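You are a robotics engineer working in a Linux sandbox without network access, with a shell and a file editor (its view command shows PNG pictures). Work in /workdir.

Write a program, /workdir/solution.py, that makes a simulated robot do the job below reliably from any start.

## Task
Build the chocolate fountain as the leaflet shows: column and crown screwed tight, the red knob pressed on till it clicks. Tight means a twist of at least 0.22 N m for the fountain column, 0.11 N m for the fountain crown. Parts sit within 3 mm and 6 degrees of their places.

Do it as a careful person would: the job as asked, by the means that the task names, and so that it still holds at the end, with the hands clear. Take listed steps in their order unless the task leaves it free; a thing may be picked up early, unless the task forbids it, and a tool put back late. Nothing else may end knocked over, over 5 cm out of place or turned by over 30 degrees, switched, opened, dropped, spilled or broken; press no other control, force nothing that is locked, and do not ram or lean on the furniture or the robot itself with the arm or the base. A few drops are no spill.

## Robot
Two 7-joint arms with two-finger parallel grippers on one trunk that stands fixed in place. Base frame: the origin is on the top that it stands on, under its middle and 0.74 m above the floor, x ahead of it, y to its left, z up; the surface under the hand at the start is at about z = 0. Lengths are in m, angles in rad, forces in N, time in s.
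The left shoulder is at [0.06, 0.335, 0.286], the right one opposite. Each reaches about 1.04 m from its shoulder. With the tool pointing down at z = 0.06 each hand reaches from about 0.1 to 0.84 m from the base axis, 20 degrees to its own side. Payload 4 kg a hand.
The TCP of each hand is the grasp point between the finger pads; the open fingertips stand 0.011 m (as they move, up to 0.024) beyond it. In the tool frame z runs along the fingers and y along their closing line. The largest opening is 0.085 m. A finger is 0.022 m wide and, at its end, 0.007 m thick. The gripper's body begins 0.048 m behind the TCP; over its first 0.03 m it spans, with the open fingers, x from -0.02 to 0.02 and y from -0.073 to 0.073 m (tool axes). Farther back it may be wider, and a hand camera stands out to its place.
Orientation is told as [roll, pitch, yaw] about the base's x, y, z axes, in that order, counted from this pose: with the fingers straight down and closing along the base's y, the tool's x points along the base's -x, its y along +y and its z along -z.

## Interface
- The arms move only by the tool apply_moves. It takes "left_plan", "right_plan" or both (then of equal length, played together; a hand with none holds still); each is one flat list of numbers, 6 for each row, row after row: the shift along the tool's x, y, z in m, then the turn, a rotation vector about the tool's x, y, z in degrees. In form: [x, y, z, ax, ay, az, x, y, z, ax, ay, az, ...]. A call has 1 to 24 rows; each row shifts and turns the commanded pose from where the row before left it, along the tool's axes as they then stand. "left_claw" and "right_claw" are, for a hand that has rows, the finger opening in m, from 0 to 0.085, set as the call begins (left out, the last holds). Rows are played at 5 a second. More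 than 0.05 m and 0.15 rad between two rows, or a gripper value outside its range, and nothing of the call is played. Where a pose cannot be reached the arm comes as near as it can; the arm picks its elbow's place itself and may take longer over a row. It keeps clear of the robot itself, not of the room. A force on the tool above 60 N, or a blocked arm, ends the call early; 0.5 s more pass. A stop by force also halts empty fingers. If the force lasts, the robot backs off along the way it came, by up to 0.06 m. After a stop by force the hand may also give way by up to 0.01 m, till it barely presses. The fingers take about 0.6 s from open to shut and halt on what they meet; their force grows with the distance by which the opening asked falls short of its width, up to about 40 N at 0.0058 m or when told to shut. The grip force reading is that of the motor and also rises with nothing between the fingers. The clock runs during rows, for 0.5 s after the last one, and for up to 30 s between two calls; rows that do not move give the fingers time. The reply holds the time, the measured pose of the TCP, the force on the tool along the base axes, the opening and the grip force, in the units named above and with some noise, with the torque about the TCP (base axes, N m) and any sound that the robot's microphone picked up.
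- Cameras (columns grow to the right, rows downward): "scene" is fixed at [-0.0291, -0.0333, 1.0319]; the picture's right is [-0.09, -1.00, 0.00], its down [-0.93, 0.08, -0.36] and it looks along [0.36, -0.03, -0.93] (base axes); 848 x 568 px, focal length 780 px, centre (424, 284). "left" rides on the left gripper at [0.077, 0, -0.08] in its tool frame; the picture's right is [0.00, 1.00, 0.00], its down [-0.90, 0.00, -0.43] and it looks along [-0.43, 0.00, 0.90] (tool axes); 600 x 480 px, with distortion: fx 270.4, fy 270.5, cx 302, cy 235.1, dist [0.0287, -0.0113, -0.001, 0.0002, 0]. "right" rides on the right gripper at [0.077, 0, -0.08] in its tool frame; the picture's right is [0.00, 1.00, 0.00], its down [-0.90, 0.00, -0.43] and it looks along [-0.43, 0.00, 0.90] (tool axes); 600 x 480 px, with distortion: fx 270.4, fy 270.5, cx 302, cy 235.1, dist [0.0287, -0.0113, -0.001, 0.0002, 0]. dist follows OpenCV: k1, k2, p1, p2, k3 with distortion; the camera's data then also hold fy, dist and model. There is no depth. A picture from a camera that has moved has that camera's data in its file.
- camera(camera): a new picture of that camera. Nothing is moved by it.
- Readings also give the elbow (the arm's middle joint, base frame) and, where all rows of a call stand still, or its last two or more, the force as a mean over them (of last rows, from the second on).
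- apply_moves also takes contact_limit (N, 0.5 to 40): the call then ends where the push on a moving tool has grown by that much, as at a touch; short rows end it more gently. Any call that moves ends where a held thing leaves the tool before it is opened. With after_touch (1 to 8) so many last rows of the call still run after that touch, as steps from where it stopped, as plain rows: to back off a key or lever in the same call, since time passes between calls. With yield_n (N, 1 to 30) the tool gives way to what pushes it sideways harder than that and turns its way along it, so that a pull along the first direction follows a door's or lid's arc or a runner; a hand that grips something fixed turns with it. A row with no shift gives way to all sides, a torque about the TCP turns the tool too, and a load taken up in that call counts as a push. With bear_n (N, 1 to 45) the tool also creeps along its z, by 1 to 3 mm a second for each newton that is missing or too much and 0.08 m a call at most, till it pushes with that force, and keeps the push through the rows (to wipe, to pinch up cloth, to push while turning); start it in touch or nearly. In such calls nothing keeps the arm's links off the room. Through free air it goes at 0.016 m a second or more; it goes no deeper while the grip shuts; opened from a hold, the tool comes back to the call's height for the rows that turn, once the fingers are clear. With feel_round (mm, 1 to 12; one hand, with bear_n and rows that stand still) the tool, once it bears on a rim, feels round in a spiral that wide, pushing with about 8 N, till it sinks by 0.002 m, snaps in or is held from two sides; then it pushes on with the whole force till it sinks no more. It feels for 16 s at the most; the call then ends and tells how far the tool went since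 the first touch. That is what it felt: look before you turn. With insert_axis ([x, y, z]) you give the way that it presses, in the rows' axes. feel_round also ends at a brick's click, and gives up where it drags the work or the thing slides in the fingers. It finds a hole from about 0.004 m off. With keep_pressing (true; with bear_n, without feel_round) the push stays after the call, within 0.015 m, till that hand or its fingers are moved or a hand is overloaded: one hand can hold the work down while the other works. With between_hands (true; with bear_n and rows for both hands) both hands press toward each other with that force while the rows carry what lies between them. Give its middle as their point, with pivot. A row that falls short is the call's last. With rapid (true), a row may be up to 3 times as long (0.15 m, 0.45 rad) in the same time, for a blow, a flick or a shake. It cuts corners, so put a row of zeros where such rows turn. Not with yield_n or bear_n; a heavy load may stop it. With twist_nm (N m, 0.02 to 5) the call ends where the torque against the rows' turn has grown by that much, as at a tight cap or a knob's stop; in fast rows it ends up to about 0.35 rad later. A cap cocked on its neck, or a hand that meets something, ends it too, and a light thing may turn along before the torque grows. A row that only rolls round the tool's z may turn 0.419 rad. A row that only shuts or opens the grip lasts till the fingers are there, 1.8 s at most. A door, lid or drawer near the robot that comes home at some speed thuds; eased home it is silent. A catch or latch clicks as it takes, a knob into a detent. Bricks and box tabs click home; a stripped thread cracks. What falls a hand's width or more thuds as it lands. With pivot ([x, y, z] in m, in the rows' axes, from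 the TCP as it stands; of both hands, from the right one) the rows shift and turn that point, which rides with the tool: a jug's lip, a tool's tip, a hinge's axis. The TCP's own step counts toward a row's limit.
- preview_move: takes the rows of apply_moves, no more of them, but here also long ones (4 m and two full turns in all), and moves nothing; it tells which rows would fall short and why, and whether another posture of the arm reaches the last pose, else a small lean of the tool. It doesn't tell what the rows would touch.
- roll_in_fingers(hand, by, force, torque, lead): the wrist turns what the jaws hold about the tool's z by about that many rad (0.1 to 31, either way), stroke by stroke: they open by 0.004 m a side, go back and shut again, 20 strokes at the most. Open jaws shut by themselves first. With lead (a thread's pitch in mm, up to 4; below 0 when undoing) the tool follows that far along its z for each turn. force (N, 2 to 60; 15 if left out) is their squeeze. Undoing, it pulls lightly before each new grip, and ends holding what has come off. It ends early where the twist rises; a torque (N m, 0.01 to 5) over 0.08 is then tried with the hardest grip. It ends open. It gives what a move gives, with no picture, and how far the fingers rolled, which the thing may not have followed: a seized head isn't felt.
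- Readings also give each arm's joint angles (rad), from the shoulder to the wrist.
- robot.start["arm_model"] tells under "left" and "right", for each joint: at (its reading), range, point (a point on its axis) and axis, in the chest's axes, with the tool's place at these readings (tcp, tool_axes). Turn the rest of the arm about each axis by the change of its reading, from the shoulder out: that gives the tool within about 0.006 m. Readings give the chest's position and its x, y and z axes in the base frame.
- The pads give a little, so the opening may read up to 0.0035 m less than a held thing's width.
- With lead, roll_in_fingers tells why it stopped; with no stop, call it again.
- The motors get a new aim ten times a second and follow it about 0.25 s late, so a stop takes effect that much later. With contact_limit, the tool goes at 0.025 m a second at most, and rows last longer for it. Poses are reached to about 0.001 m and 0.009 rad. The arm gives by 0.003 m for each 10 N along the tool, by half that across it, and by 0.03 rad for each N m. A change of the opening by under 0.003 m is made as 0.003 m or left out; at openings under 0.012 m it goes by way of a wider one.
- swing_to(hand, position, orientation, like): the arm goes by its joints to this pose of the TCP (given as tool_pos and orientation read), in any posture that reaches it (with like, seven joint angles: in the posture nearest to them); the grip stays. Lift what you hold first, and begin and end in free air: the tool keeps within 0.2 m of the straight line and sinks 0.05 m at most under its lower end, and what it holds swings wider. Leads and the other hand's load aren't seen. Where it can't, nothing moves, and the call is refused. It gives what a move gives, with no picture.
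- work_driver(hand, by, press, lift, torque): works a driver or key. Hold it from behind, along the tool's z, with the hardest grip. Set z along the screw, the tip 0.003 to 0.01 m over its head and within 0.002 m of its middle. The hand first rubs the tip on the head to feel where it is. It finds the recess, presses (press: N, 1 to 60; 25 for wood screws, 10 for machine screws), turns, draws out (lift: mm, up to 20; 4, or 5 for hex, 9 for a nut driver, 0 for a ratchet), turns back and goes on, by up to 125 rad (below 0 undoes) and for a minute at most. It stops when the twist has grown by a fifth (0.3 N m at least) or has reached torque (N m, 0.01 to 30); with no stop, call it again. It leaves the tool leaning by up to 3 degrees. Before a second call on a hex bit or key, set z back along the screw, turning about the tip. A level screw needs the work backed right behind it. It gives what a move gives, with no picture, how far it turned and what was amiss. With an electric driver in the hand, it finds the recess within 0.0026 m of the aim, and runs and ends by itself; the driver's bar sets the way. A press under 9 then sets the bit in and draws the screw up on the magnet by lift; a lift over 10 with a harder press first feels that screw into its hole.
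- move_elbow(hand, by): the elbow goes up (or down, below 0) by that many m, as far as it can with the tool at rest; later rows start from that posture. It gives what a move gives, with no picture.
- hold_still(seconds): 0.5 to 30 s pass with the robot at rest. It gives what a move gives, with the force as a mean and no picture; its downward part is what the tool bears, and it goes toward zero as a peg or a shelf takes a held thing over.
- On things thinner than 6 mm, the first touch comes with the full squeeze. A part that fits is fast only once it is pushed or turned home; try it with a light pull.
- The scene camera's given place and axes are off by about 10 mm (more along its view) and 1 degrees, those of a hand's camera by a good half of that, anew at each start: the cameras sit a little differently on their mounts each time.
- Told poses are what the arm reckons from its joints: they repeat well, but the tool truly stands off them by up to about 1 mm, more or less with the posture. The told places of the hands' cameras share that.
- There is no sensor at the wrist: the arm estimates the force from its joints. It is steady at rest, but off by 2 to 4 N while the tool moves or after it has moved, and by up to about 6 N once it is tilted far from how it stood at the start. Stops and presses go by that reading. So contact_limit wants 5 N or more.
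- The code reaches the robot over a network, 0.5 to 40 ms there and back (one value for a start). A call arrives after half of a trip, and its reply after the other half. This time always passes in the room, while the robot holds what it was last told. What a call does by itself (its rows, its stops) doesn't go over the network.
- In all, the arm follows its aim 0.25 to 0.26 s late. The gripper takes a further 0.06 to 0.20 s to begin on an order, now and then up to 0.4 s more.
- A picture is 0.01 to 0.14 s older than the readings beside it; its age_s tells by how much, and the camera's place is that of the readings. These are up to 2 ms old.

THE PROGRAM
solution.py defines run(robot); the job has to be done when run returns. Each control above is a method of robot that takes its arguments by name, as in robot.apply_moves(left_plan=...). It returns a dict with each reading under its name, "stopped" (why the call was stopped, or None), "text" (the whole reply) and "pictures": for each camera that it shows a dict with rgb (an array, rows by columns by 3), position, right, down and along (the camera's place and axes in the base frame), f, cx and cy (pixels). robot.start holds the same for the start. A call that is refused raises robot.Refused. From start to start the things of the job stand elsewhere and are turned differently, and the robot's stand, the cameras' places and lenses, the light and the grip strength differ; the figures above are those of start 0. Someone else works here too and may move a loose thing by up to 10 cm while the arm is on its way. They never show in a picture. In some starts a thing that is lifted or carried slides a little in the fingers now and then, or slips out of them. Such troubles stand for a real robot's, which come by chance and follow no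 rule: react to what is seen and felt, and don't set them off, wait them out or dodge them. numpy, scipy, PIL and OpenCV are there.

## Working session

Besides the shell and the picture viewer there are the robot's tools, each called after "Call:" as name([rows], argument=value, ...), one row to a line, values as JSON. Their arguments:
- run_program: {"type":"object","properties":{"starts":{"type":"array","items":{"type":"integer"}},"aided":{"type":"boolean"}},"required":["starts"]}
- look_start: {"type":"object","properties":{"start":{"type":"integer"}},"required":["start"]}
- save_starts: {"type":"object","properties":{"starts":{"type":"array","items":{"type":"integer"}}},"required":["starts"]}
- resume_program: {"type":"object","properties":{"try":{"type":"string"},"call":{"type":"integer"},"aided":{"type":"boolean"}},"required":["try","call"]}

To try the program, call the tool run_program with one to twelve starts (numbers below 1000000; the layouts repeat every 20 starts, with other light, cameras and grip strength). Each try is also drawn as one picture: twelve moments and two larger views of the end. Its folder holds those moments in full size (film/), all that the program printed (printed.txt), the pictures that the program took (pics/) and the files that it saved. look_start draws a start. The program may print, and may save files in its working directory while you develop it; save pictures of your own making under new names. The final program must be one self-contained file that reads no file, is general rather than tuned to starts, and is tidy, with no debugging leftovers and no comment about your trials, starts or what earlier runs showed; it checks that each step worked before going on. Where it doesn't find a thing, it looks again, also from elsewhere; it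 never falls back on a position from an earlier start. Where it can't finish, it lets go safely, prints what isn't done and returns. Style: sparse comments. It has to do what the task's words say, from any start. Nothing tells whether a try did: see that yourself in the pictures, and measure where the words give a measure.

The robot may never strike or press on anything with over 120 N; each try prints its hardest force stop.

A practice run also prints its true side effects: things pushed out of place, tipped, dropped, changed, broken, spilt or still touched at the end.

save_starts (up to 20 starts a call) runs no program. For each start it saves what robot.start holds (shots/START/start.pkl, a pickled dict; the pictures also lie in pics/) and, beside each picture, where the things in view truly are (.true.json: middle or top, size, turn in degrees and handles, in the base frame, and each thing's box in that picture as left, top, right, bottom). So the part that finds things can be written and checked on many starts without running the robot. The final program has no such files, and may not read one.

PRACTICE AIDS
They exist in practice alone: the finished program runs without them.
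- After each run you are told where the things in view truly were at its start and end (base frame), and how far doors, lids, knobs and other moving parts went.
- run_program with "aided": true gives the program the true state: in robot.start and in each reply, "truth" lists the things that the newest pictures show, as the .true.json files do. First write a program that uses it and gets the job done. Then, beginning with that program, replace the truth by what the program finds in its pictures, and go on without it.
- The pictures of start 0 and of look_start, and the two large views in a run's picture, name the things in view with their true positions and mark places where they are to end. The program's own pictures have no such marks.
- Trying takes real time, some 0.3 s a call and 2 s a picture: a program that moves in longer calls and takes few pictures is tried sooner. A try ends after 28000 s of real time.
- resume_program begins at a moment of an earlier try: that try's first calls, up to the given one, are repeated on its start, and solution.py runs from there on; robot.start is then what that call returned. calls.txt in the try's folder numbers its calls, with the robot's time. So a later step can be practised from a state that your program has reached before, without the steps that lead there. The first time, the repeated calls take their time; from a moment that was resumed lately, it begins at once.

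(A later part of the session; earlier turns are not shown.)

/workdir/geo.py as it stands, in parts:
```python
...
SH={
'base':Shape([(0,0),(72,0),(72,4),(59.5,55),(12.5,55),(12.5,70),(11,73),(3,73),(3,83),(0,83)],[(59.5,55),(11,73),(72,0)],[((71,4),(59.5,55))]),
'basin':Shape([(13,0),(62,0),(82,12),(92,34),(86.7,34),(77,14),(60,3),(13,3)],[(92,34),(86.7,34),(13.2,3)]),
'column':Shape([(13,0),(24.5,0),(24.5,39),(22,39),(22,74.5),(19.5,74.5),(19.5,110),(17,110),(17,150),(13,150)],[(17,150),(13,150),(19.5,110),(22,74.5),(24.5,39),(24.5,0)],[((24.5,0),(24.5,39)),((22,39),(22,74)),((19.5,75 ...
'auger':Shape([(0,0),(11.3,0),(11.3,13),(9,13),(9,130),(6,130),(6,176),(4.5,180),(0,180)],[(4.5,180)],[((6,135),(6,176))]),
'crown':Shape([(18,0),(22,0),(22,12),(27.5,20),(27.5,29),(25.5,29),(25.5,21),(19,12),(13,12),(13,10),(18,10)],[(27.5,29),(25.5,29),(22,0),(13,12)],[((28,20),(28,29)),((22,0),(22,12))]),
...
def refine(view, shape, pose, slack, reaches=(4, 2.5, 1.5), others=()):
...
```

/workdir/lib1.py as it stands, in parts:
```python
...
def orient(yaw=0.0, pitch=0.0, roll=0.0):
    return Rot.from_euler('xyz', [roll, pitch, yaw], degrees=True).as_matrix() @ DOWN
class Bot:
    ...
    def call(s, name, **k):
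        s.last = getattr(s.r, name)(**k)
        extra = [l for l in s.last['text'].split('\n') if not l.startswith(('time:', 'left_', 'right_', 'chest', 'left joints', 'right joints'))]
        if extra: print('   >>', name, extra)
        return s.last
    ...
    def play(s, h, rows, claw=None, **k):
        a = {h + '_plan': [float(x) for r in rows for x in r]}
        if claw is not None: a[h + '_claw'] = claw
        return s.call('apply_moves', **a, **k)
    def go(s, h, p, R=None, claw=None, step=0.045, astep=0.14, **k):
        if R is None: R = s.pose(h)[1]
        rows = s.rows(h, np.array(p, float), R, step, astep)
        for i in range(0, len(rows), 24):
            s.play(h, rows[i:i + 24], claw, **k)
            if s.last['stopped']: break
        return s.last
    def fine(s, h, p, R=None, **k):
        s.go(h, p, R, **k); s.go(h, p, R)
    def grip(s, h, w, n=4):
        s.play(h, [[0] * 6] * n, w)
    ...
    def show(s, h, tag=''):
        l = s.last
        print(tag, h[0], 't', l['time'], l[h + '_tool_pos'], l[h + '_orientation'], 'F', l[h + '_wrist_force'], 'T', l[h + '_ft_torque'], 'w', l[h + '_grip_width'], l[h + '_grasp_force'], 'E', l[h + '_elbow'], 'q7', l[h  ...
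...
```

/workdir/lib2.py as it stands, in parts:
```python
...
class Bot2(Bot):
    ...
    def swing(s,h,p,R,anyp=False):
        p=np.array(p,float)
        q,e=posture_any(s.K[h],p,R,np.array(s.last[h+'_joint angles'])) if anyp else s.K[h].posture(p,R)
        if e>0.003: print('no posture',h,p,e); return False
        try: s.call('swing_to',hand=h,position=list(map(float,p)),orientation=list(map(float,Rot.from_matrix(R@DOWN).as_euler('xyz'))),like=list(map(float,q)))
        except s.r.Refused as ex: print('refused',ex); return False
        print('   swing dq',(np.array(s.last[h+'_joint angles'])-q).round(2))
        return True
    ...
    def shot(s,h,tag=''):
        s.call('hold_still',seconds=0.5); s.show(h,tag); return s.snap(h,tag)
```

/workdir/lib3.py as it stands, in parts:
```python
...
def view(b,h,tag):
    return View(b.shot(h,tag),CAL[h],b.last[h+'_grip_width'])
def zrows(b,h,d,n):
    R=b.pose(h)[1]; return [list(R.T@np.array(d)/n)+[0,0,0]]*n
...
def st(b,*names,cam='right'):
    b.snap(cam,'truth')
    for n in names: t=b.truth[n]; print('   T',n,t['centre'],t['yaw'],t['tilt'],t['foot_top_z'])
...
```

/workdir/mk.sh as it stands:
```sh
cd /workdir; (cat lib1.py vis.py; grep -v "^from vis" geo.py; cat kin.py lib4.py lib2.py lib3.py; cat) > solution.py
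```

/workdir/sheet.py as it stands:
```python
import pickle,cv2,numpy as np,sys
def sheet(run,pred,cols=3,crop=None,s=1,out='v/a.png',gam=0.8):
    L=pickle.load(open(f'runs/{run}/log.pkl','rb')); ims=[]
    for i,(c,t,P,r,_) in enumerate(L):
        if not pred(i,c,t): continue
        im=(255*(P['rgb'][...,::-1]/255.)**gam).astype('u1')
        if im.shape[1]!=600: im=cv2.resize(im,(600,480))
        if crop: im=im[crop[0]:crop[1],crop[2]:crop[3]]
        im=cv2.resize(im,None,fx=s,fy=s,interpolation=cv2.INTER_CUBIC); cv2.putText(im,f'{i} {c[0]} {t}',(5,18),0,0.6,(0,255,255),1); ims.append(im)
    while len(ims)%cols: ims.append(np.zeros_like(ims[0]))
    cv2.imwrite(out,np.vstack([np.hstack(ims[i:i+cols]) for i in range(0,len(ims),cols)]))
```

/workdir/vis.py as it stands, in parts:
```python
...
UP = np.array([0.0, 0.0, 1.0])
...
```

```bash
cd /workdir && cat runs/013_start0/printed.txt | cut -c1-200 | head -32; tail -2 runs/013_start0/calls.txt; python -c "
from sheet import *
sheet('013_start0',lambda i,c,t:t!='truth',cols=5,crop=(0,480,50,550),s=0.7)"
```

```text
 r t 360.6 [0.2886, -0.4199, 0.3143] [-0.003, 1.136, -1.487] F [-2.0, 2.3, 1.2] T [-0.42, 0.27, -0.37] w 0.0428 39.5 E [0.1212, -0.5481, 0.641] q7 2.538
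   >> apply_moves ['heard: thud']
small hover r t 365.7 [0.2868, -0.4424, 0.0843] [-0.004, 1.136, -1.487] F [-2.3, 4.9, 2.0] T [-0.67, 0.28, -0.17] w 0.0803 0.1 E [0.178, -0.6749, 0.495] q7 2.728
(array([ 0.2848, -0.4041,  0.0031]), array([ 0.0013, -0.0001,  1.    ])) 0.2055507793095953
pre r t 370.4 [0.2857, -0.4121, 0.0438] [-0.002, 1.129, -1.48] F [-1.5, 2.7, 1.3] T [-0.39, 0.25, -0.01] w 0.0803 0.0 E [0.1959, -0.6839, 0.469] q7 2.763
grip r t 373.4 [0.2857, -0.4121, 0.0438] [-0.002, 1.129, -1.48] F [-1.7, 2.4, 1.7] T [-0.42, 0.22, -0.02] w 0.0424 39.7 E [0.1961, -0.684, 0.4678] q7 2.763
lift r t 376.4 [0.2859, -0.4121, 0.3146] [-0.004, 1.136, -1.489] F [-0.6, 4.6, 1.4] T [-0.56, 0.4, -0.16] w 0.0424 39.7 E [0.118, -0.5429, 0.644] q7 2.539
(array([ 0.2852, -0.406 ,  0.2745]), array([ 0.0041, -0.0053,  1.    ])) 0.7737276669513711
   T small fountain tier [0.285, -0.404, 0.291] -97.0 0 [0.274, 0.307]
over r t 380.4 [0.4123, -0.106, 0.3136] [0.014, 1.135, -1.56] F [-1.2, 4.0, 1.0] T [-0.66, 0.02, -0.3] w 0.0424 39.5 E [0.1971, -0.45, 0.6651] q7 2.271
   T small fountain tier [0.412, -0.098, 0.29] -102.0 1 [0.273, 0.306]
over r t 383.1 [0.4119, -0.1062, 0.2417] [-0.007, 1.133, -1.578] F [-1.1, 2.8, 0.2] T [-0.27, 0.17, -0.16] w 0.0424 39.3 E [0.253, -0.4822, 0.6271] q7 2.457
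   T small fountain tier [0.411, -0.098, 0.218] -102.0 0 [0.202, 0.234]
   >> apply_moves ["stopped in row 20 (right hand): the force on the tool changed by as much as was asked; the commanded pose now lies on the row's line, as far along as the tool got"]
down r t 387.7 [0.412, -0.1061, 0.19] [-0.007, 1.133, -1.578] F [-0.5, 3.3, 2.3] T [-0.55, 0.35, -0.19] w 0.0424 40.1 E [0.295, -0.5049, 0.588] q7 2.604
down r t 388.7 [0.412, -0.1061, 0.19] [-0.005, 1.133, -1.576] F [-0.6, 3.3, 2.0] T [-0.55, 0.36, -0.17] w 0.0424 39.8 E [0.295, -0.5049, 0.588] q7 2.604
   T small fountain tier [0.412, -0.098, 0.166] -102.0 0 [0.15, 0.182]
open r t 391.6 [0.412, -0.1061, 0.19] [-0.005, 1.133, -1.576] F [-0.6, 3.4, 1.6] T [-0.58, 0.39, -0.17] w 0.0803 0.1 E [0.295, -0.5049, 0.588] q7 2.604
   T small fountain tier [0.412, -0.098, 0.166] -102.0 0 [0.15, 0.182]
   T fountain base [0.412, -0.098, 0.042] -92.0 0 [0.0, 0.083]
back r t 393.8 [0.4121, -0.1964, 0.2323] [-0.005, 1.133, -1.576] F [-1.0, 3.6, 1.1] T [-0.38, 0.33, -0.23] w 0.0803 0.0 E [0.2342, -0.5179, 0.6188] q7 2.461
[-0.3368  0.0594 -0.9397]
   swing dq [ 0.03 -0.    0.03  0.   -0.   -0.    0.  ]
crown hover l t 402.7 [0.2838, 0.2581, 0.0881] [0.0, -0.344, 2.967] F [1.1, -0.5, -0.9] T [0.14, 0.32, 0.09] w 0.0803 0.0 E [0.2269, 0.1889, 0.645] q7 0.354
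(array([0.2634, 0.2619, 0.0058]), array([ 0.0148, -0.0005,  0.9999])) 0.4954296576204619
pre l t 405.4 [0.2677, 0.2614, 0.0402] [0.0, -0.349, 2.967] F [1.3, -0.1, -0.6] T [0.04, 0.16, 0.0] w 0.0803 0.1 E [0.2662, 0.178, 0.6201] q7 0.447
grip l t 408.2 [0.2677, 0.2614, 0.0403] [0.0, -0.349, 2.967] F [1.4, -0.2, -0.5] T [0.06, 0.17, 0.02] w 0.0553 40.1 E [0.2662, 0.178, 0.6201] q7 0.447
lift l t 412.8 [0.2676, 0.2608, 0.3092] [0.0, -0.349, 2.967] F [3.8, -0.4, -1.6] T [0.13, 0.51, 0.01] w 0.0553 39.4 E [0.0829, 0.3111, 0.706] q7 -0.033
(array([0.2619, 0.2614, 0.2736]), array([0.0133, 0.0029, 0.9999])) 0.47150025958337116
   T fountain crown [0.262, 0.262, 0.288] -92.0 0 [0.273, 0.302]
   >> apply_moves ['left hand out of reach, approached as far as the arm can: row 3 (row 3: joint 6 at its end (1 is at the shoulder); short by 0.006 m and 0.017 rad)']
   >> apply_moves ['left hand out of reach, approached as far as the arm can: row 1 (row 1: joint 6 at its end (1 is at the shoulder); short by 0.026 m and 0.052 rad)']
363 433.7 s hold_still
364 433.7 s camera
```

View /workdir/v/a.png

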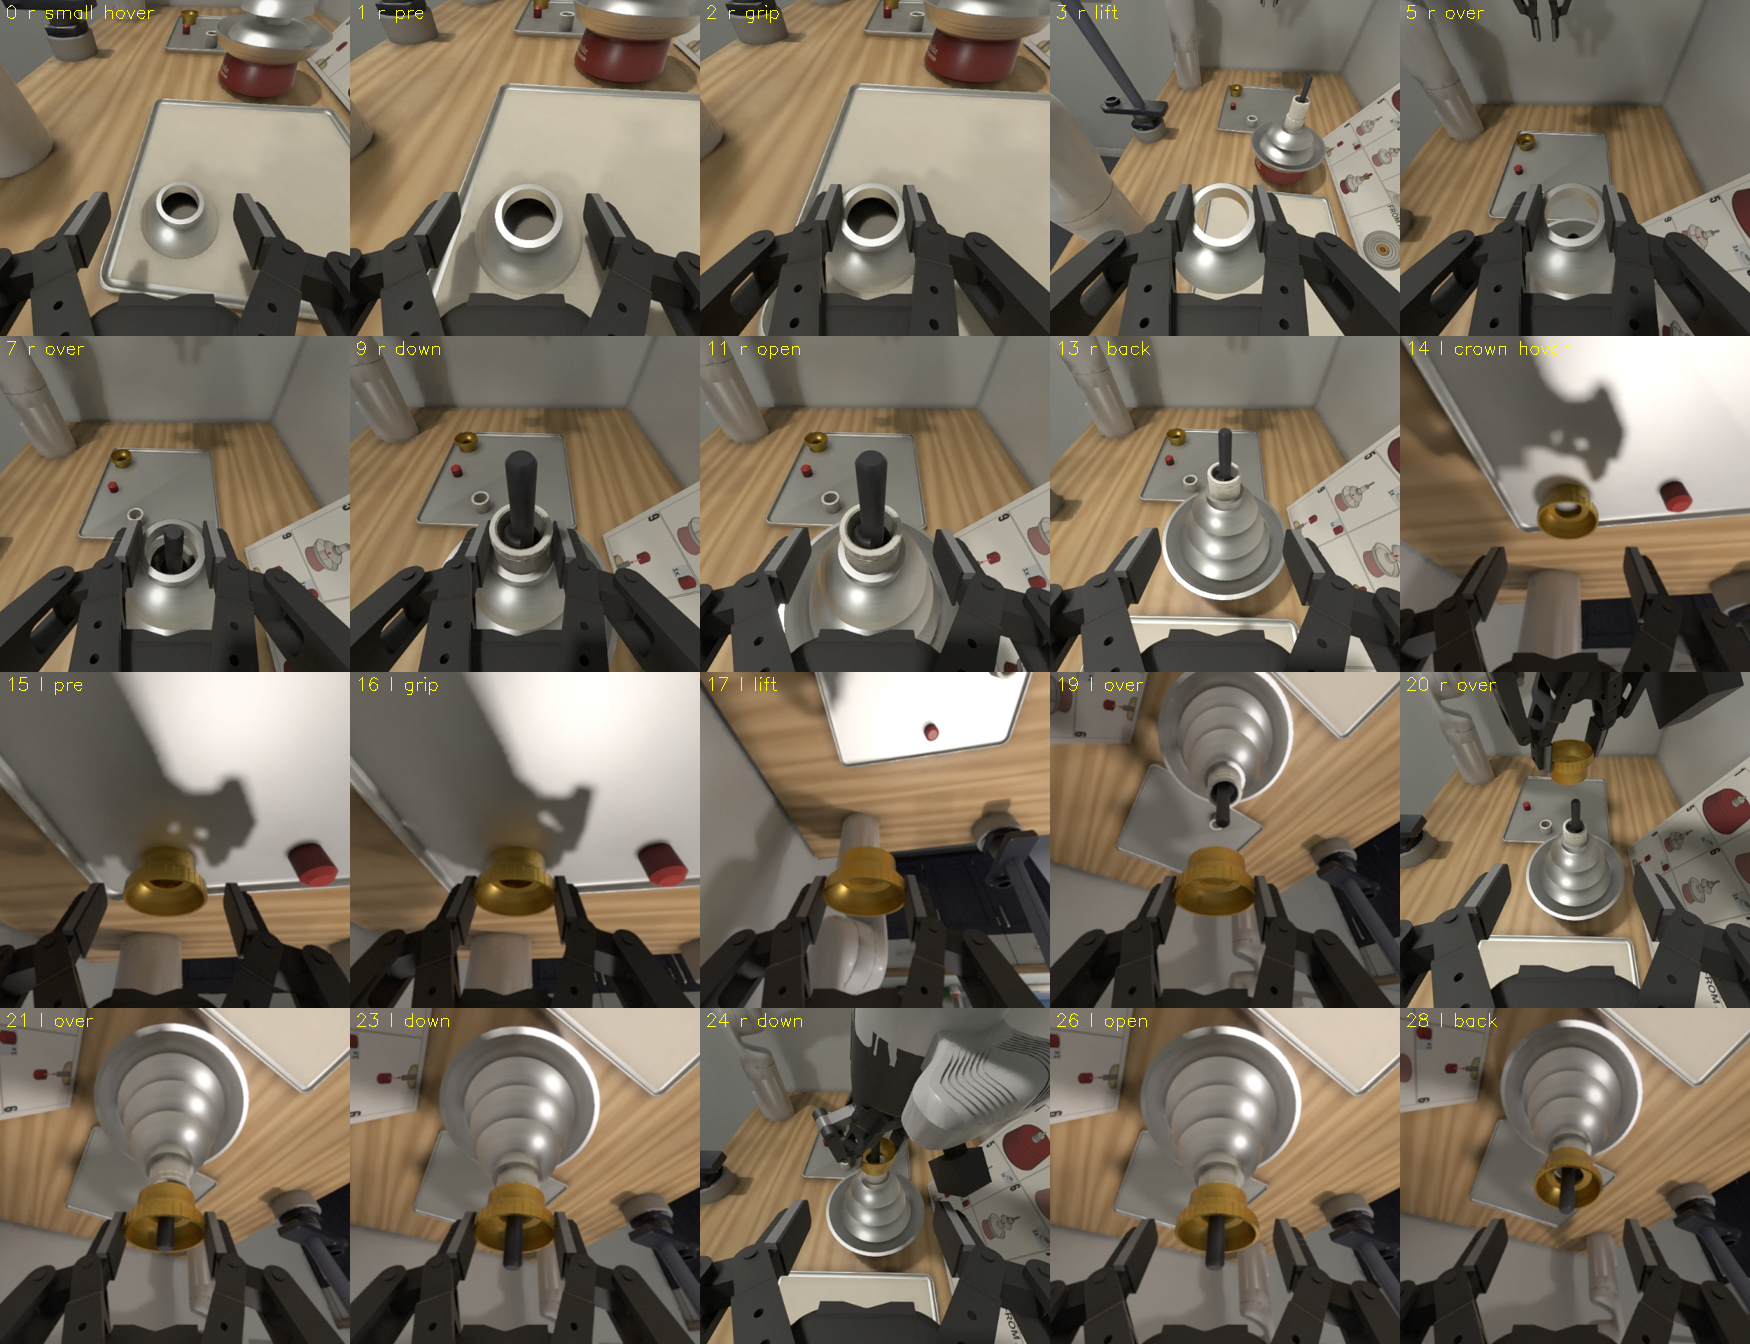

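```bash
cd /workdir && bash mk.sh <<'EOF'
def main(b):
    b.call('hold_still',seconds=0.5); b.show(Rr); b.show(L)
    st(b,'fountain crown','small fountain tier','fountain base')
    B=np.array([0.412,-0.0985,0])
    p,R=b.pose(L); b.go(L,p+[0,0.06,0.02]); b.go(L,p+[-0.03,0.2,0.03]); b.swing(L,[0.35,0.33,0.3],orient(90))
    b.go(Rr,[0.41,-0.25,0.33]); b.swing(Rr,B+[0,0,0.33],orient(-90)); b.fine(Rr,B+[0,0,0.28],orient(-90),claw=0.08); v=view(b,Rr,'crown on')
    pose,s=refine(v,SH['crown'],(B+[0,0,0.204],UP),[.003,.003,.002,.02,.02]); print(pose,s)
    b.fine(Rr,B+[0,0,0.238],orient(-90)); b.shot(Rr,'pre')
    for k in range(5):
        r=b.call('roll_in_fingers',hand=Rr,by=4.0,force=20,torque=0.17,lead=2.5); b.show(Rr,'roll')
        st(b,'fountain crown','fountain column','fountain base')
        if r['stopped']: break
    p,R=b.pose(Rr); b.go(Rr,B+[0,0,0.31],R,claw=0.08); b.swing(Rr,B+[0,0,0.33],orient(-90)); b.go(Rr,B+[0,0,0.29],orient(-90)); b.shot(Rr,'crown tight')
    K=np.array([0.259,0.162,0.004])
    b.go(Rr,[0.36,-0.05,0.33]); b.go(Rr,K+[0,0,0.2]); b.fine(Rr,K+[0,0,0.07],orient(-90),claw=0.045); v=view(b,Rr,'knob')
    pose,s=refine(v,SH['knob'],(K,UP),[.003,.003,.0005,.005,.005]); print(pose,s); K=pose[0]*[1,1,0]+[0,0,0.004]
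    b.fine(Rr,K+[0,0,0.028],orient(-90)); b.shot(Rr,'pre'); b.grip(Rr,0,4); b.shot(Rr,'grip')
    b.go(Rr,K+[0,0,0.2])
    if b.last['stopped']: return
    b.go(Rr,[0.33,0.02,0.31]); b.fine(Rr,B+[0,0,0.31],orient(-90)); v=view(b,Rr,'over')
    pose,s=refine(v,SH['knob'],(B+[0,0,0.282],UP),[.003,.003,.002,.02,.02]); print(pose,s); st(b,'auger knob','fountain auger')
    b.fine(Rr,B+[0,0,0.288],orient(-90)); v=view(b,Rr,'over')
    b.play(Rr,zrows(b,Rr,[0,0,-0.03],15),contact_limit=5); b.shot(Rr,'touch'); st(b,'auger knob','fountain auger')
    for k in range(14):
        b.play(Rr,zrows(b,Rr,[0,0,-0.001],1)+[[0]*6]*2); b.show(Rr,'press')
        if b.last['right_wrist_force'][2]>30: break
    b.shot(Rr,'pressed'); st(b,'auger knob','fountain auger')
    b.grip(Rr,0.045,4); b.go(Rr,B+[0,0,0.32]); b.shot(Rr,'end'); st(b,'auger knob','fountain auger')
EOF
```

```text
(no output)
```

Call:
resume_program(try="013_start0", call=363, aided=true)

```text
start 0: the program ran to its end; ended at 586 s after 78 calls; force stops 0; side effects: none; picture: runs/014_start0/film.png
truly, at the start (base frame, m): fountain base middle [0.412, -0.098, 0.042], turned -91.0 degrees; fountain basin middle [0.404, 0.218, 0.021], turned -92.0 degrees; fountain auger middle [0.329, 0.07, 0.097], turned -92.0 degrees; large fountain tier middle [0.432, -0.391, 0.02], turned -91.0 degrees; middle fountain tier middle [0.303, -0.265, 0.02], turned -91.0 degrees; small fountain tier middle [0.287, -0.41, 0.02], turned -91.0 degrees; fountain column middle [0.439, 0.066, 0.079], turned -92.0 degrees; fountain crown middle [0.263, 0.262, 0.019], turned -92.0 degrees; auger knob middle [0.259, 0.162, 0.016], turned -92.0 degrees; leaflet middle [0.644, -0.198, 0.133], turned -89.0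 degrees; tier tray middle [0.372, -0.336, 0.006], turned -91.0 degrees; basin tray middle [0.363, 0.174, 0.017], turned -92.0 degrees
truly, at the end (base frame, m): fountain base middle [0.412, -0.098, 0.042], turned -92.0 degrees; fountain basin middle [0.412, -0.098, 0.072], turned -124.0 degrees; fountain auger middle [0.413, -0.098, 0.163], turned -91.0 degrees; large fountain tier middle [0.412, -0.099, 0.096], turned -96.0 degrees; middle fountain tier middle [0.412, -0.098, 0.131], turned -110.0 degrees; small fountain tier middle [0.412, -0.098, 0.166], turned -102.0 degrees; fountain column middle [0.412, -0.098, 0.133], turned -101.0 degrees; fountain crown middle [0.412, -0.098, 0.213], turned -133.0 degrees; auger knob middle [0.413, -0.098, 0.255], turned -92.0 degrees; leaflet middle [0.644, -0.198, 0.133], turned -89.0 degrees; basin tray middle [0.363, 0.174, 0.017], turned -92.0 degrees; tier tray middle [0.372, -0.336, 0.006], turned -91.0 degrees
[0.1681, -0.2668, 0.688] q7 0.993
press r t 568.0 [0.4124, -0.0988, 0.2723] [0.002, 0.005, -1.571] F [-0.6, 1.5, 6.7] T [0.14, 0.39, -0.07] w 0.022 39.8 E [0.1678, -0.2681, 0.6878] q7 0.993
press r t 569.2 [0.4129, -0.0984, 0.2722] [0.002, 0.005, -1.571] F [-1.1, 1.3, 8.8] T [0.05, 0.36, -0.06] w 0.022 39.8 E [0.1679, -0.2672, 0.688] q7 0.993
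press r t 570.3 [0.4127, -0.0987, 0.2722] [0.004, 0.005, -1.571] F [-0.7, 1.5, 10.5] T [0.13, 0.39, -0.01] w 0.022 39.5 E [0.1671, -0.268, 0.6881] q7 0.993
press r t 571.4 [0.4127, -0.0981, 0.2721] [0.005, 0.005, -1.571] F [-0.3, 1.1, 12.5] T [0.11, 0.45, -0.01] w 0.022 40.0 E [0.1671, -0.268, 0.6881] q7 0.991
   >> apply_moves ['heard: snap']
press r t 572.5 [0.4128, -0.0986, 0.2713] [0.005, 0.005, -1.571] F [0.5, 1.5, 13.1] T [-0.02, 0.36, -0.02] w 0.022 39.8 E [0.1671, -0.268, 0.6881] q7 0.991
press r t 573.6 [0.4129, -0.0987, 0.2713] [0.005, 0.007, -1.571] F [0.3, 1.6, 14.8] T [-0.01, 0.41, 0.0] w 0.022 40.3 E [0.1671, -0.268, 0.6881] q7 0.993
press r t 574.8 [0.413, -0.0987, 0.2713] [0.007, 0.007, -1.571] F [-0.2, 1.4, 16.6] T [-0.01, 0.37, -0.01] w 0.022 40.0 E [0.1671, -0.268, 0.6881] q7 0.993
press r t 575.9 [0.4132, -0.0986, 0.2713] [0.007, 0.007, -1.571] F [-0.5, 1.3, 18.3] T [-0.03, 0.41, 0.0] w 0.022 40.2 E [0.168, -0.2679, 0.6882] q7 0.993
press r t 577.0 [0.4133, -0.0985, 0.2713] [0.005, 0.007, -1.571] F [-0.7, 0.9, 20.2] T [-0.01, 0.48, 0.01] w 0.022 39.3 E [0.168, -0.2679, 0.6882] q7 0.993
press r t 578.1 [0.4136, -0.0978, 0.2712] [0.007, 0.009, -1.571] F [-0.9, 1.1, 21.9] T [-0.02, 0.5, 0.03] w 0.022 39.5 E [0.168, -0.2679, 0.6882] q7 0.995
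press r t 579.2 [0.4132, -0.0975, 0.2712] [0.009, 0.009, -1.571] F [-0.6, 0.6, 23.0] T [0.07, 0.34, 0.07] w 0.022 39.8 E [0.1669, -0.2679, 0.688] q7 0.993
press r t 580.4 [0.4137, -0.0975, 0.271] [0.009, 0.011, -1.571] F [-1.4, 0.7, 24.5] T [0.08, 0.37, -0.02] w 0.022 39.7 E [0.168, -0.2681, 0.6881] q7 0.995
pressed r t 581.4 [0.4137, -0.0975, 0.2708] [0.009, 0.011, -1.571] F [-1.4, 0.9, 24.3] T [0.07, 0.33, -0.04] w 0.022 40.2 E [0.168, -0.2681, 0.6881] q7 0.995
   T auger knob [0.414, -0.097, 0.255] -92.0 0 [0.243, 0.266]
   T fountain auger [0.413, -0.098, 0.163] -91.0 0 [0.073, 0.253]
end r t 585.6 [0.4106, -0.0997, 0.3075] [-0.002, 0.002, -1.571] F [-1.2, 0.8, 0.6] T [0.22, 0.09, -0.14] w 0.0449 0.0 E [0.1592, -0.274, 0.691] q7 0.991
   T auger knob [0.413, -0.098, 0.255] -92.0 0 [0.243, 0.266]
   T fountain auger [0.413, -0.098, 0.163] -91.0 0 [0.073, 0.253]
```

```bash
cd /workdir && cat runs/014_start0/printed.txt | cut -c1-170; tail -2 runs/014_start0/calls.txt
```

```text
 r t 434.4 [0.4122, -0.2331, 0.2989] [-0.005, 1.133, -1.576] F [0.0, 4.0, 1.5] T [-0.52, 0.38, 0.01] w 0.0803 0.0 E [0.1882, -0.4981, 0.65] q7 2.325
 l t 434.4 [0.4154, -0.1002, 0.291] [0.0, -0.309, 2.101] F [2.0, 1.1, 0.9] T [-0.12, 0.21, 0.13] w 0.0803 0.1 E [0.2651, 0.0571, 0.5319] q7 0.202
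   T fountain crown [0.412, -0.098, 0.219] -137.0 0 [0.204, 0.233]
   T small fountain tier [0.412, -0.098, 0.166] -102.0 0 [0.15, 0.182]
   T fountain base [0.412, -0.098, 0.042] -92.0 0 [0.0, 0.083]
   swing dq [ 0.13  0.    0.12 -0.    0.    0.   -0.01]
   swing dq [-0.04  0.   -0.05 -0.    0.01  0.   -0.02]
crown on r t 450.1 [0.4122, -0.0986, 0.28] [0.004, 0.0, -1.574] F [-1.3, 0.3, -0.5] T [0.26, 0.17, 0.04] w 0.0803 0.0 E [0.163, -0.264, 0.6892] q7 1.0
(array([ 0.4118, -0.0988,  0.2055]), array([0.0048, 0.0121, 0.9999])) 0.6863568180673663
pre r t 452.6 [0.4121, -0.0985, 0.2386] [0.003, 0.0, -1.566] F [-0.2, 0.1, -0.8] T [0.01, 0.17, -0.24] w 0.0803 0.0 E [0.176, -0.256, 0.684] q7 1.007
   >> roll_in_fingers ['fingers rolled: 3.997', 'strokes: 2']
roll r t 462.9 [0.4124, -0.0982, 0.2369] [0.002, -0.002, 0.717] F [-0.3, 0.5, -0.5] T [0.15, 0.25, -0.04] w 0.068 0.0 E [0.1492, -0.2079, 0.6789] q7 -2.793
   T fountain crown [0.412, -0.098, 0.217] -6.0 0 [0.202, 0.231]
   T fountain column [0.412, -0.098, 0.133] -101.0 0 [0.058, 0.208]
   T fountain base [0.412, -0.098, 0.042] -92.0 0 [0.0, 0.083]
   >> roll_in_fingers ['fingers rolled: 3.997', 'strokes: 2']
roll r t 484.5 [0.4127, -0.0987, 0.2351] [0.004, -0.002, -0.12] F [-1.4, 0.4, -0.2] T [0.25, -0.07, -0.22] w 0.0672 0.1 E [0.1061, -0.0419, 0.5891] q7 -3.06
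   T fountain crown [0.412, -0.098, 0.215] 126.0 0 [0.2, 0.229]
   T fountain column [0.412, -0.098, 0.133] -101.0 0 [0.058, 0.208]
   T fountain base [0.412, -0.098, 0.042] -92.0 0 [0.0, 0.083]
   >> roll_in_fingers ['fingers rolled: 3.997', 'strokes: 3']
roll r t 514.1 [0.412, -0.098, 0.2338] [0.0, 0.004, 2.171] F [-1.2, -0.2, 0.3] T [0.29, 0.01, -0.22] w 0.068 0.1 E [0.1399, -0.1878, 0.674] q7 -1.272
   T fountain crown [0.412, -0.098, 0.213] -102.0 0 [0.198, 0.227]
   T fountain column [0.412, -0.098, 0.133] -101.0 0 [0.058, 0.208]
   T fountain base [0.412, -0.098, 0.042] -92.0 0 [0.0, 0.083]
   >> roll_in_fingers ['fingers rolled: 0.367', 'strokes: 2', 'stopped: the twist at the wrist rose to the torque asked for']
roll r t 526.4 [0.4121, -0.0979, 0.2337] [-0.002, 0.002, 1.641] F [-1.0, -0.1, 0.5] T [0.11, 0.14, -0.06] w 0.0672 0.2 E [0.1341, -0.174, 0.6701] q7 -1.751
   T fountain crown [0.412, -0.098, 0.213] -133.0 0 [0.198, 0.227]
   T fountain column [0.412, -0.098, 0.133] -101.0 0 [0.058, 0.208]
   T fountain base [0.412, -0.098, 0.042] -92.0 0 [0.0, 0.083]
   swing dq [ 0.01  0.    0.01 -0.   -0.    0.    0.  ]
crown tight r t 538.0 [0.4121, -0.0985, 0.2897] [-0.002, 0.0, -1.571] F [-1.6, 0.2, 0.7] T [0.27, 0.18, 0.02] w 0.08 0.1 E [0.1609, -0.2649, 0.689] q7 1.009
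knob r t 545.1 [0.2594, 0.162, 0.074] [-0.002, -0.002, -1.569] F [0.3, 0.4, -0.7] T [0.03, 0.13, -0.11] w 0.0452 0.1 E [0.188, -0.0659, 0.5871] q7 0.335
(array([0.259 , 0.1618, 0.0043]), array([ 0.0001, -0.0008,  1.    ])) 0.5073432750516214
pre r t 547.8 [0.259, 0.162, 0.032] [0.009, 0.005, -1.578] F [-1.4, 1.5, 0.0] T [0.03, 0.25, -0.1] w 0.0452 0.1 E [0.1931, -0.0482, 0.5678] q7 0.314
grip r t 550.5 [0.2591, 0.162, 0.032] [0.009, 0.005, -1.578] F [-1.4, 1.3, -0.1] T [0.02, 0.24, -0.1] w 0.022 40.2 E [0.1931, -0.0482, 0.5678] q7 0.314
over r t 558.3 [0.4118, -0.0986, 0.31] [0.0, -0.002, -1.566] F [-1.4, 1.0, 0.1] T [-0.02, 0.3, -0.02] w 0.022 39.5 E [0.16, -0.271, 0.69] q7 0.995
(array([ 0.4115, -0.0987,  0.282 ]), array([ 0.0023, -0.0128,  0.9999])) 0.5099054250615411
   T auger knob [0.411, -0.098, 0.293] -91.0 1 [0.281, 0.305]
   T fountain auger [0.413, -0.098, 0.163] -91.0 0 [0.073, 0.253]
over r t 560.9 [0.4118, -0.0988, 0.2873] [-0.002, 0.002, -1.571] F [-0.9, -0.6, 0.9] T [0.33, 0.17, 0.04] w 0.022 39.7 E [0.1639, -0.269, 0.6891] q7 0.995
   >> apply_moves ["stopped in row 11 (right hand): the force on the tool changed by as much as was asked; the commanded pose now lies on the row's line, as far along as 
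touch r t 564.6 [0.4122, -0.0987, 0.2726] [-0.002, 0.002, -1.571] F [-0.6, 1.7, 1.0] T [0.05, 0.39, -0.18] w 0.022 39.7 E [0.1681, -0.2668, 0.688] q7 0.993
   T auger knob [0.412, -0.099, 0.256] -91.0 1 [0.244, 0.268]
   T fountain auger [0.412, -0.098, 0.163] -91.0 0 [0.073, 0.253]
press r t 565.8 [0.4122, -0.0987, 0.2724] [0.0, 0.004, -1.571] F [-0.7, 1.8, 3.2] T [0.1, 0.37, -0.21] w 0.022 40.2 E [0.1681, -0.2668, 0.688] q7 0.993
press r t 566.9 [0.4125, -0.0985, 0.2723] [0.0, 0.004, -1.571] F [-0.3, 2.0, 5.2] T [0.03, 0.42, -0.04] w 0.022 39.9 E [0.1681, -0.2668, 0.688] q7 0.993
press r t 568.0 [0.4124, -0.0988, 0.2723] [0.002, 0.005, -1.571] F [-0.6, 1.5, 6.7] T [0.14, 0.39, -0.07] w 0.022 39.8 E [0.1678, -0.2681, 0.6878] q7 0.993
press r t 569.2 [0.4129, -0.0984, 0.2722] [0.002, 0.005, -1.571] F [-1.1, 1.3, 8.8] T [0.05, 0.36, -0.06] w 0.022 39.8 E [0.1679, -0.2672, 0.688] q7 0.993
press r t 570.3 [0.4127, -0.0987, 0.2722] [0.004, 0.005, -1.571] F [-0.7, 1.5, 10.5] T [0.13, 0.39, -0.01] w 0.022 39.5 E [0.1671, -0.268, 0.6881] q7 0.993
press r t 571.4 [0.4127, -0.0981, 0.2721] [0.005, 0.005, -1.571] F [-0.3, 1.1, 12.5] T [0.11, 0.45, -0.01] w 0.022 40.0 E [0.1671, -0.268, 0.6881] q7 0.991
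   >> apply_moves ['heard: snap']
press r t 572.5 [0.4128, -0.0986, 0.2713] [0.005, 0.005, -1.571] F [0.5, 1.5, 13.1] T [-0.02, 0.36, -0.02] w 0.022 39.8 E [0.1671, -0.268, 0.6881] q7 0.991
press r t 573.6 [0.4129, -0.0987, 0.2713] [0.005, 0.007, -1.571] F [0.3, 1.6, 14.8] T [-0.01, 0.41, 0.0] w 0.022 40.3 E [0.1671, -0.268, 0.6881] q7 0.993
press r t 574.8 [0.413, -0.0987, 0.2713] [0.007, 0.007, -1.571] F [-0.2, 1.4, 16.6] T [-0.01, 0.37, -0.01] w 0.022 40.0 E [0.1671, -0.268, 0.6881] q7 0.993
press r t 575.9 [0.4132, -0.0986, 0.2713] [0.007, 0.007, -1.571] F [-0.5, 1.3, 18.3] T [-0.03, 0.41, 0.0] w 0.022 40.2 E [0.168, -0.2679, 0.6882] q7 0.993
press r t 577.0 [0.4133, -0.0985, 0.2713] [0.005, 0.007, -1.571] F [-0.7, 0.9, 20.2] T [-0.01, 0.48, 0.01] w 0.022 39.3 E [0.168, -0.2679, 0.6882] q7 0.993
press r t 578.1 [0.4136, -0.0978, 0.2712] [0.007, 0.009, -1.571] F [-0.9, 1.1, 21.9] T [-0.02, 0.5, 0.03] w 0.022 39.5 E [0.168, -0.2679, 0.6882] q7 0.995
press r t 579.2 [0.4132, -0.0975, 0.2712] [0.009, 0.009, -1.571] F [-0.6, 0.6, 23.0] T [0.07, 0.34, 0.07] w 0.022 39.8 E [0.1669, -0.2679, 0.688] q7 0.993
press r t 580.4 [0.4137, -0.0975, 0.271] [0.009, 0.011, -1.571] F [-1.4, 0.7, 24.5] T [0.08, 0.37, -0.02] w 0.022 39.7 E [0.168, -0.2681, 0.6881] q7 0.995
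pressed r t 581.4 [0.4137, -0.0975, 0.2708] [0.009, 0.011, -1.571] F [-1.4, 0.9, 24.3] T [0.07, 0.33, -0.04] w 0.022 40.2 E [0.168, -0.2681, 0.6881] q7 0.995
   T auger knob [0.414, -0.097, 0.255] -92.0 0 [0.243, 0.266]
   T fountain auger [0.413, -0.098, 0.163] -91.0 0 [0.073, 0.253]
end r t 585.6 [0.4106, -0.0997, 0.3075] [-0.002, 0.002, -1.571] F [-1.2, 0.8, 0.6] T [0.22, 0.09, -0.14] w 0.0449 0.0 E [0.1592, -0.274, 0.691] q7 0.991
   T auger knob [0.413, -0.098, 0.255] -92.0 0 [0.243, 0.266]
   T fountain auger [0.413, -0.098, 0.163] -91.0 0 [0.073, 0.253]
440 585.6 s camera
441 585.6 s camera
```

View /workdir/runs/014_start0/film.png

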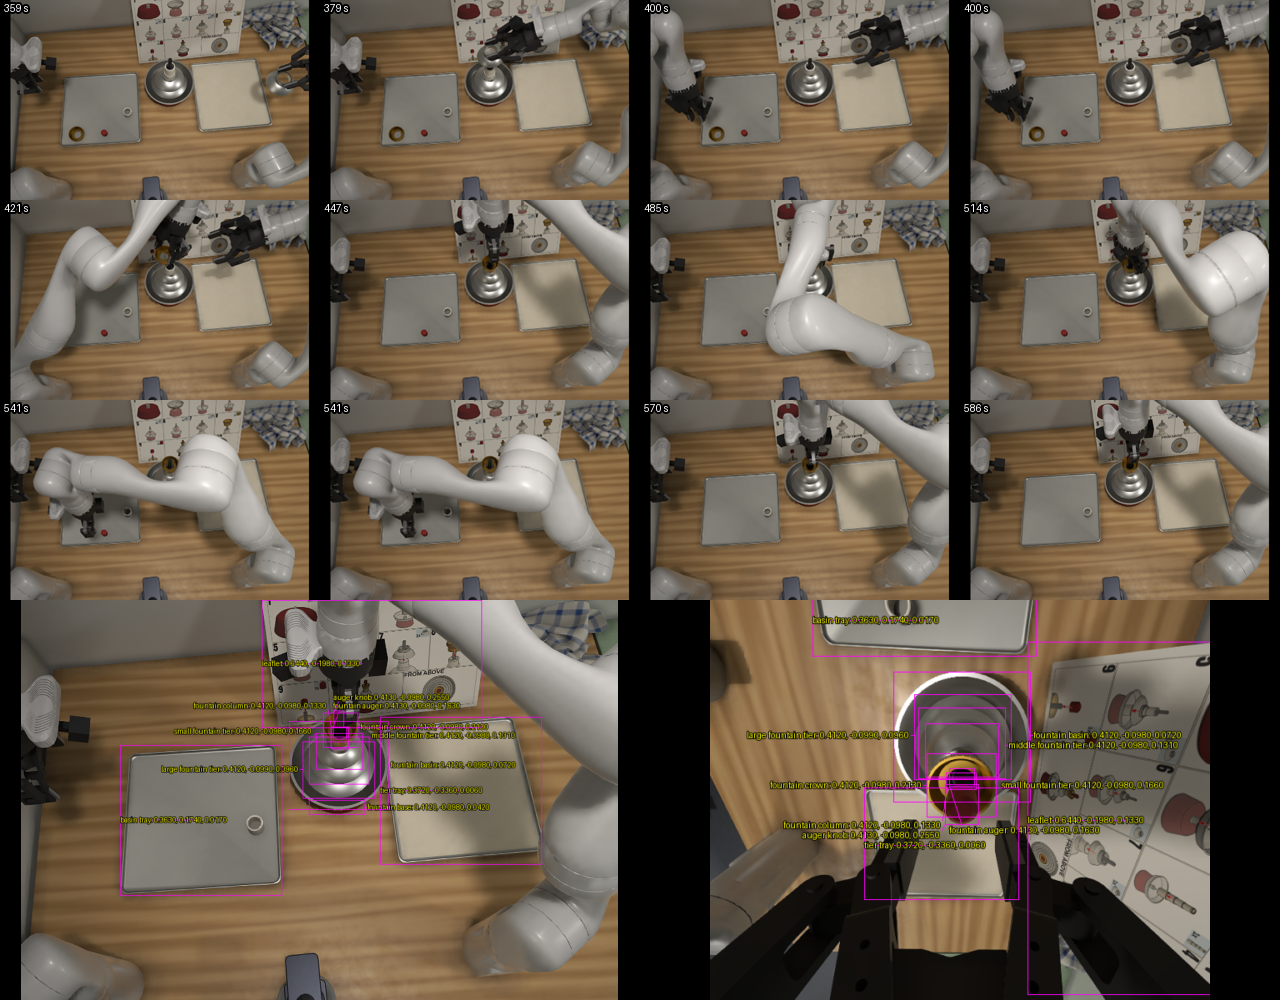

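```bash
cd /workdir && python - <<'EOF'
import pickle,cv2,numpy as np,json,glob
ims=[]
for n in range(20):
    d=pickle.load(open(f'shots/{n}/start.pkl','rb'))
    im=cv2.resize(d['pictures']['scene']['rgb'][...,::-1],(440,295),interpolation=cv2.INTER_AREA); cv2.putText(im,str(n),(5,20),0,0.7,(0,255,255),2); ims.append(im)
cv2.imwrite('v/a.png',np.vstack([np.hstack(ims[i:i+4]) for i in range(0,20,4)]))
T={}
for n in range(20):
    t={}
    for f in glob.glob(f'shots/{n}/pics/*.true.json'):
        j=json.load(open(f)); j=j if isinstance(j,list) else j.get('things',j)
        for x in j: t[x['name']]=x
    T[n]=t
pickle.dump(T,open('truth.pkl','wb'))
print(T[0].keys()); print(T[0]['leaflet'])
for n,t in T.items():
    g=lambda k: np.array(t[k]['centre'][:2]) if k in t else np.full(2,np.nan)
    print(n,'leaf',g('leaflet'),'base',g('fountain base'),'basin',g('fountain basin'),'col',g('fountain column'),'L',g('large fountain tier'),'M',g('middle fountain tier'),'S',g('small fountain tier'),'crown',g('fountain crown'))
EOF
```

```text
dict_keys(['fountain base', 'fountain basin', 'fountain auger', 'large fountain tier', 'middle fountain tier', 'small fountain tier', 'fountain column', 'fountain crown', 'auger knob', 'leaflet', 'tier tray', 'basin tray'])
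{'name': 'leaflet', 'centre': [0.644, -0.198, 0.133], 'size': [0.42, 0.193, 0.265], 'yaw': -89.0, 'tilt': 0, 'foot_top_z': [0.0, 0.265], 'box': [-10, 245, 219, 483]}
0 leaf [ 0.644 -0.198] base [ 0.412 -0.098] basin [0.404 0.218] col [0.439 0.066] L [ 0.432 -0.391] M [ 0.303 -0.265] S [ 0.287 -0.41 ] crown [0.263 0.262]
1 leaf [ 0.636 -0.162] base [ 0.35  -0.052] basin [0.394 0.265] col [0.436 0.116] L [ 0.377 -0.373] M [ 0.255 -0.24 ] S [ 0.231 -0.384] crown [0.251 0.304]
2 leaf [ 0.59  -0.005] base [ 0.314 -0.007] basin [0.365 0.31 ] col [0.405 0.16 ] L [ 0.375 -0.325] M [ 0.224 -0.226] S [ 0.236 -0.372] crown [nan nan]
3 leaf [0.588 0.028] base [0.347 0.018] basin [0.356 0.362] col [0.397 0.213] L [ 0.344 -0.3  ] M [ 0.232 -0.159] S [ 0.198 -0.3  ] crown [0.212 0.4  ]
4 leaf [ 0.646 -0.062] base [ 0.326 -0.052] basin [0.415 0.26 ] col [0.455 0.11 ] L [ 0.368 -0.399] M [ 0.229 -0.285] S [ 0.225 -0.43 ] crown [0.272 0.3  ]
5 leaf [ 0.641 -0.088] base [ 0.395 -0.117] basin [0.415 0.21 ] col [0.455 0.06 ] L [ 0.386 -0.432] M [ 0.234 -0.334] S [ 0.247 -0.48 ] crown [0.272 0.25 ]
6 leaf [0.59  0.058] base [0.282 0.037] basin [0.365 0.36 ] col [0.405 0.21 ] L [ 0.381 -0.284] M [ 0.245 -0.166] S [ 0.237 -0.312] crown [0.222 0.4  ]
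7 leaf [0.6   0.006] base [ 0.301 -0.031] basin [0.365 0.31 ] col [0.405 0.16 ] L [ 0.379 -0.33 ] M [ 0.239 -0.216] S [ 0.236 -0.361] crown [0.222 0.35 ]
8 leaf [ 0.592 -0.109] base [ 0.298 -0.098] basin [0.345 0.218] col [0.375 0.066] L [ 0.356 -0.433] M [ 0.233 -0.301] S [ 0.21  -0.445] crown [0.204 0.267]
9 leaf [ 0.636 -0.045] base [ 0.388 -0.052] basin [0.405 0.274] col [0.449 0.125] L [ 0.383 -0.381] M [ 0.244 -0.267] S [ 0.24  -0.413] crown [0.261 0.31 ]
10 leaf [ 0.649 -0.149] base [ 0.396 -0.126] basin [0.402 0.165] col [0.44  0.015] L [ 0.433 -0.468] M [ 0.302 -0.344] S [ 0.288 -0.489] crown [0.259 0.207]
11 leaf [ 0.59  -0.005] base [ 0.363 -0.007] basin [0.365 0.31 ] col [0.405 0.16 ] L [ 0.357 -0.342] M [ 0.229 -0.214] S [ 0.211 -0.359] crown [0.222 0.35 ]
12 leaf [0.592 0.004] base [ 0.345 -0.03 ] basin [0.365 0.31 ] col [0.405 0.16 ] L [ 0.357 -0.35 ] M [ 0.246 -0.207] S [ 0.211 -0.349] crown [0.222 0.35 ]
13 leaf [ 0.593 -0.047] base [ 0.28  -0.003] basin [0.36  0.316] col [0.398 0.166] L [ 0.36  -0.355] M [ 0.251 -0.212] S [ 0.214 -0.353] crown [0.217 0.358]
14 leaf [ 0.641 -0.024] base [ 0.408 -0.036] basin [0.369 0.27 ] col [0.4   0.118] L [ 0.38  -0.397] M [ 0.222 -0.311] S [ 0.246 -0.454] crown [0.229 0.319]
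15 leaf [0.59  0.045] base [0.343 0.031] basin [0.365 0.36 ] col [0.405 0.21 ] L [ 0.38  -0.277] M [ 0.258 -0.145] S [ 0.234 -0.288] crown [0.222 0.4  ]
16 leaf [ 0.641 -0.041] base [ 0.385 -0.071] basin [0.415 0.26 ] col [0.455 0.11 ] L [ 0.381 -0.42 ] M [ 0.291 -0.264] S [ 0.236 -0.4  ] crown [0.272 0.3  ]
17 leaf [0.643 0.005] base [ 0.347 -0.073] basin [0.415 0.26 ] col [0.455 0.11 ] L [ 0.382 -0.376] M [ 0.242 -0.262] S [ 0.239 -0.408] crown [0.272 0.3  ]
18 leaf [ 0.65 -0.04] base [ 0.4   -0.034] basin [0.415 0.26 ] col [0.455 0.11 ] L [ 0.436 -0.38 ] M [ 0.309 -0.252] S [ 0.29  -0.396] crown [0.272 0.3  ]
19 leaf [ 0.642 -0.01 ] base [ 0.365 -0.055] basin [0.415 0.26 ] col [0.455 0.11 ] L [ 0.428 -0.376] M [ 0.3   -0.249] S [ 0.283 -0.393] crown [0.272 0.3  ]
```

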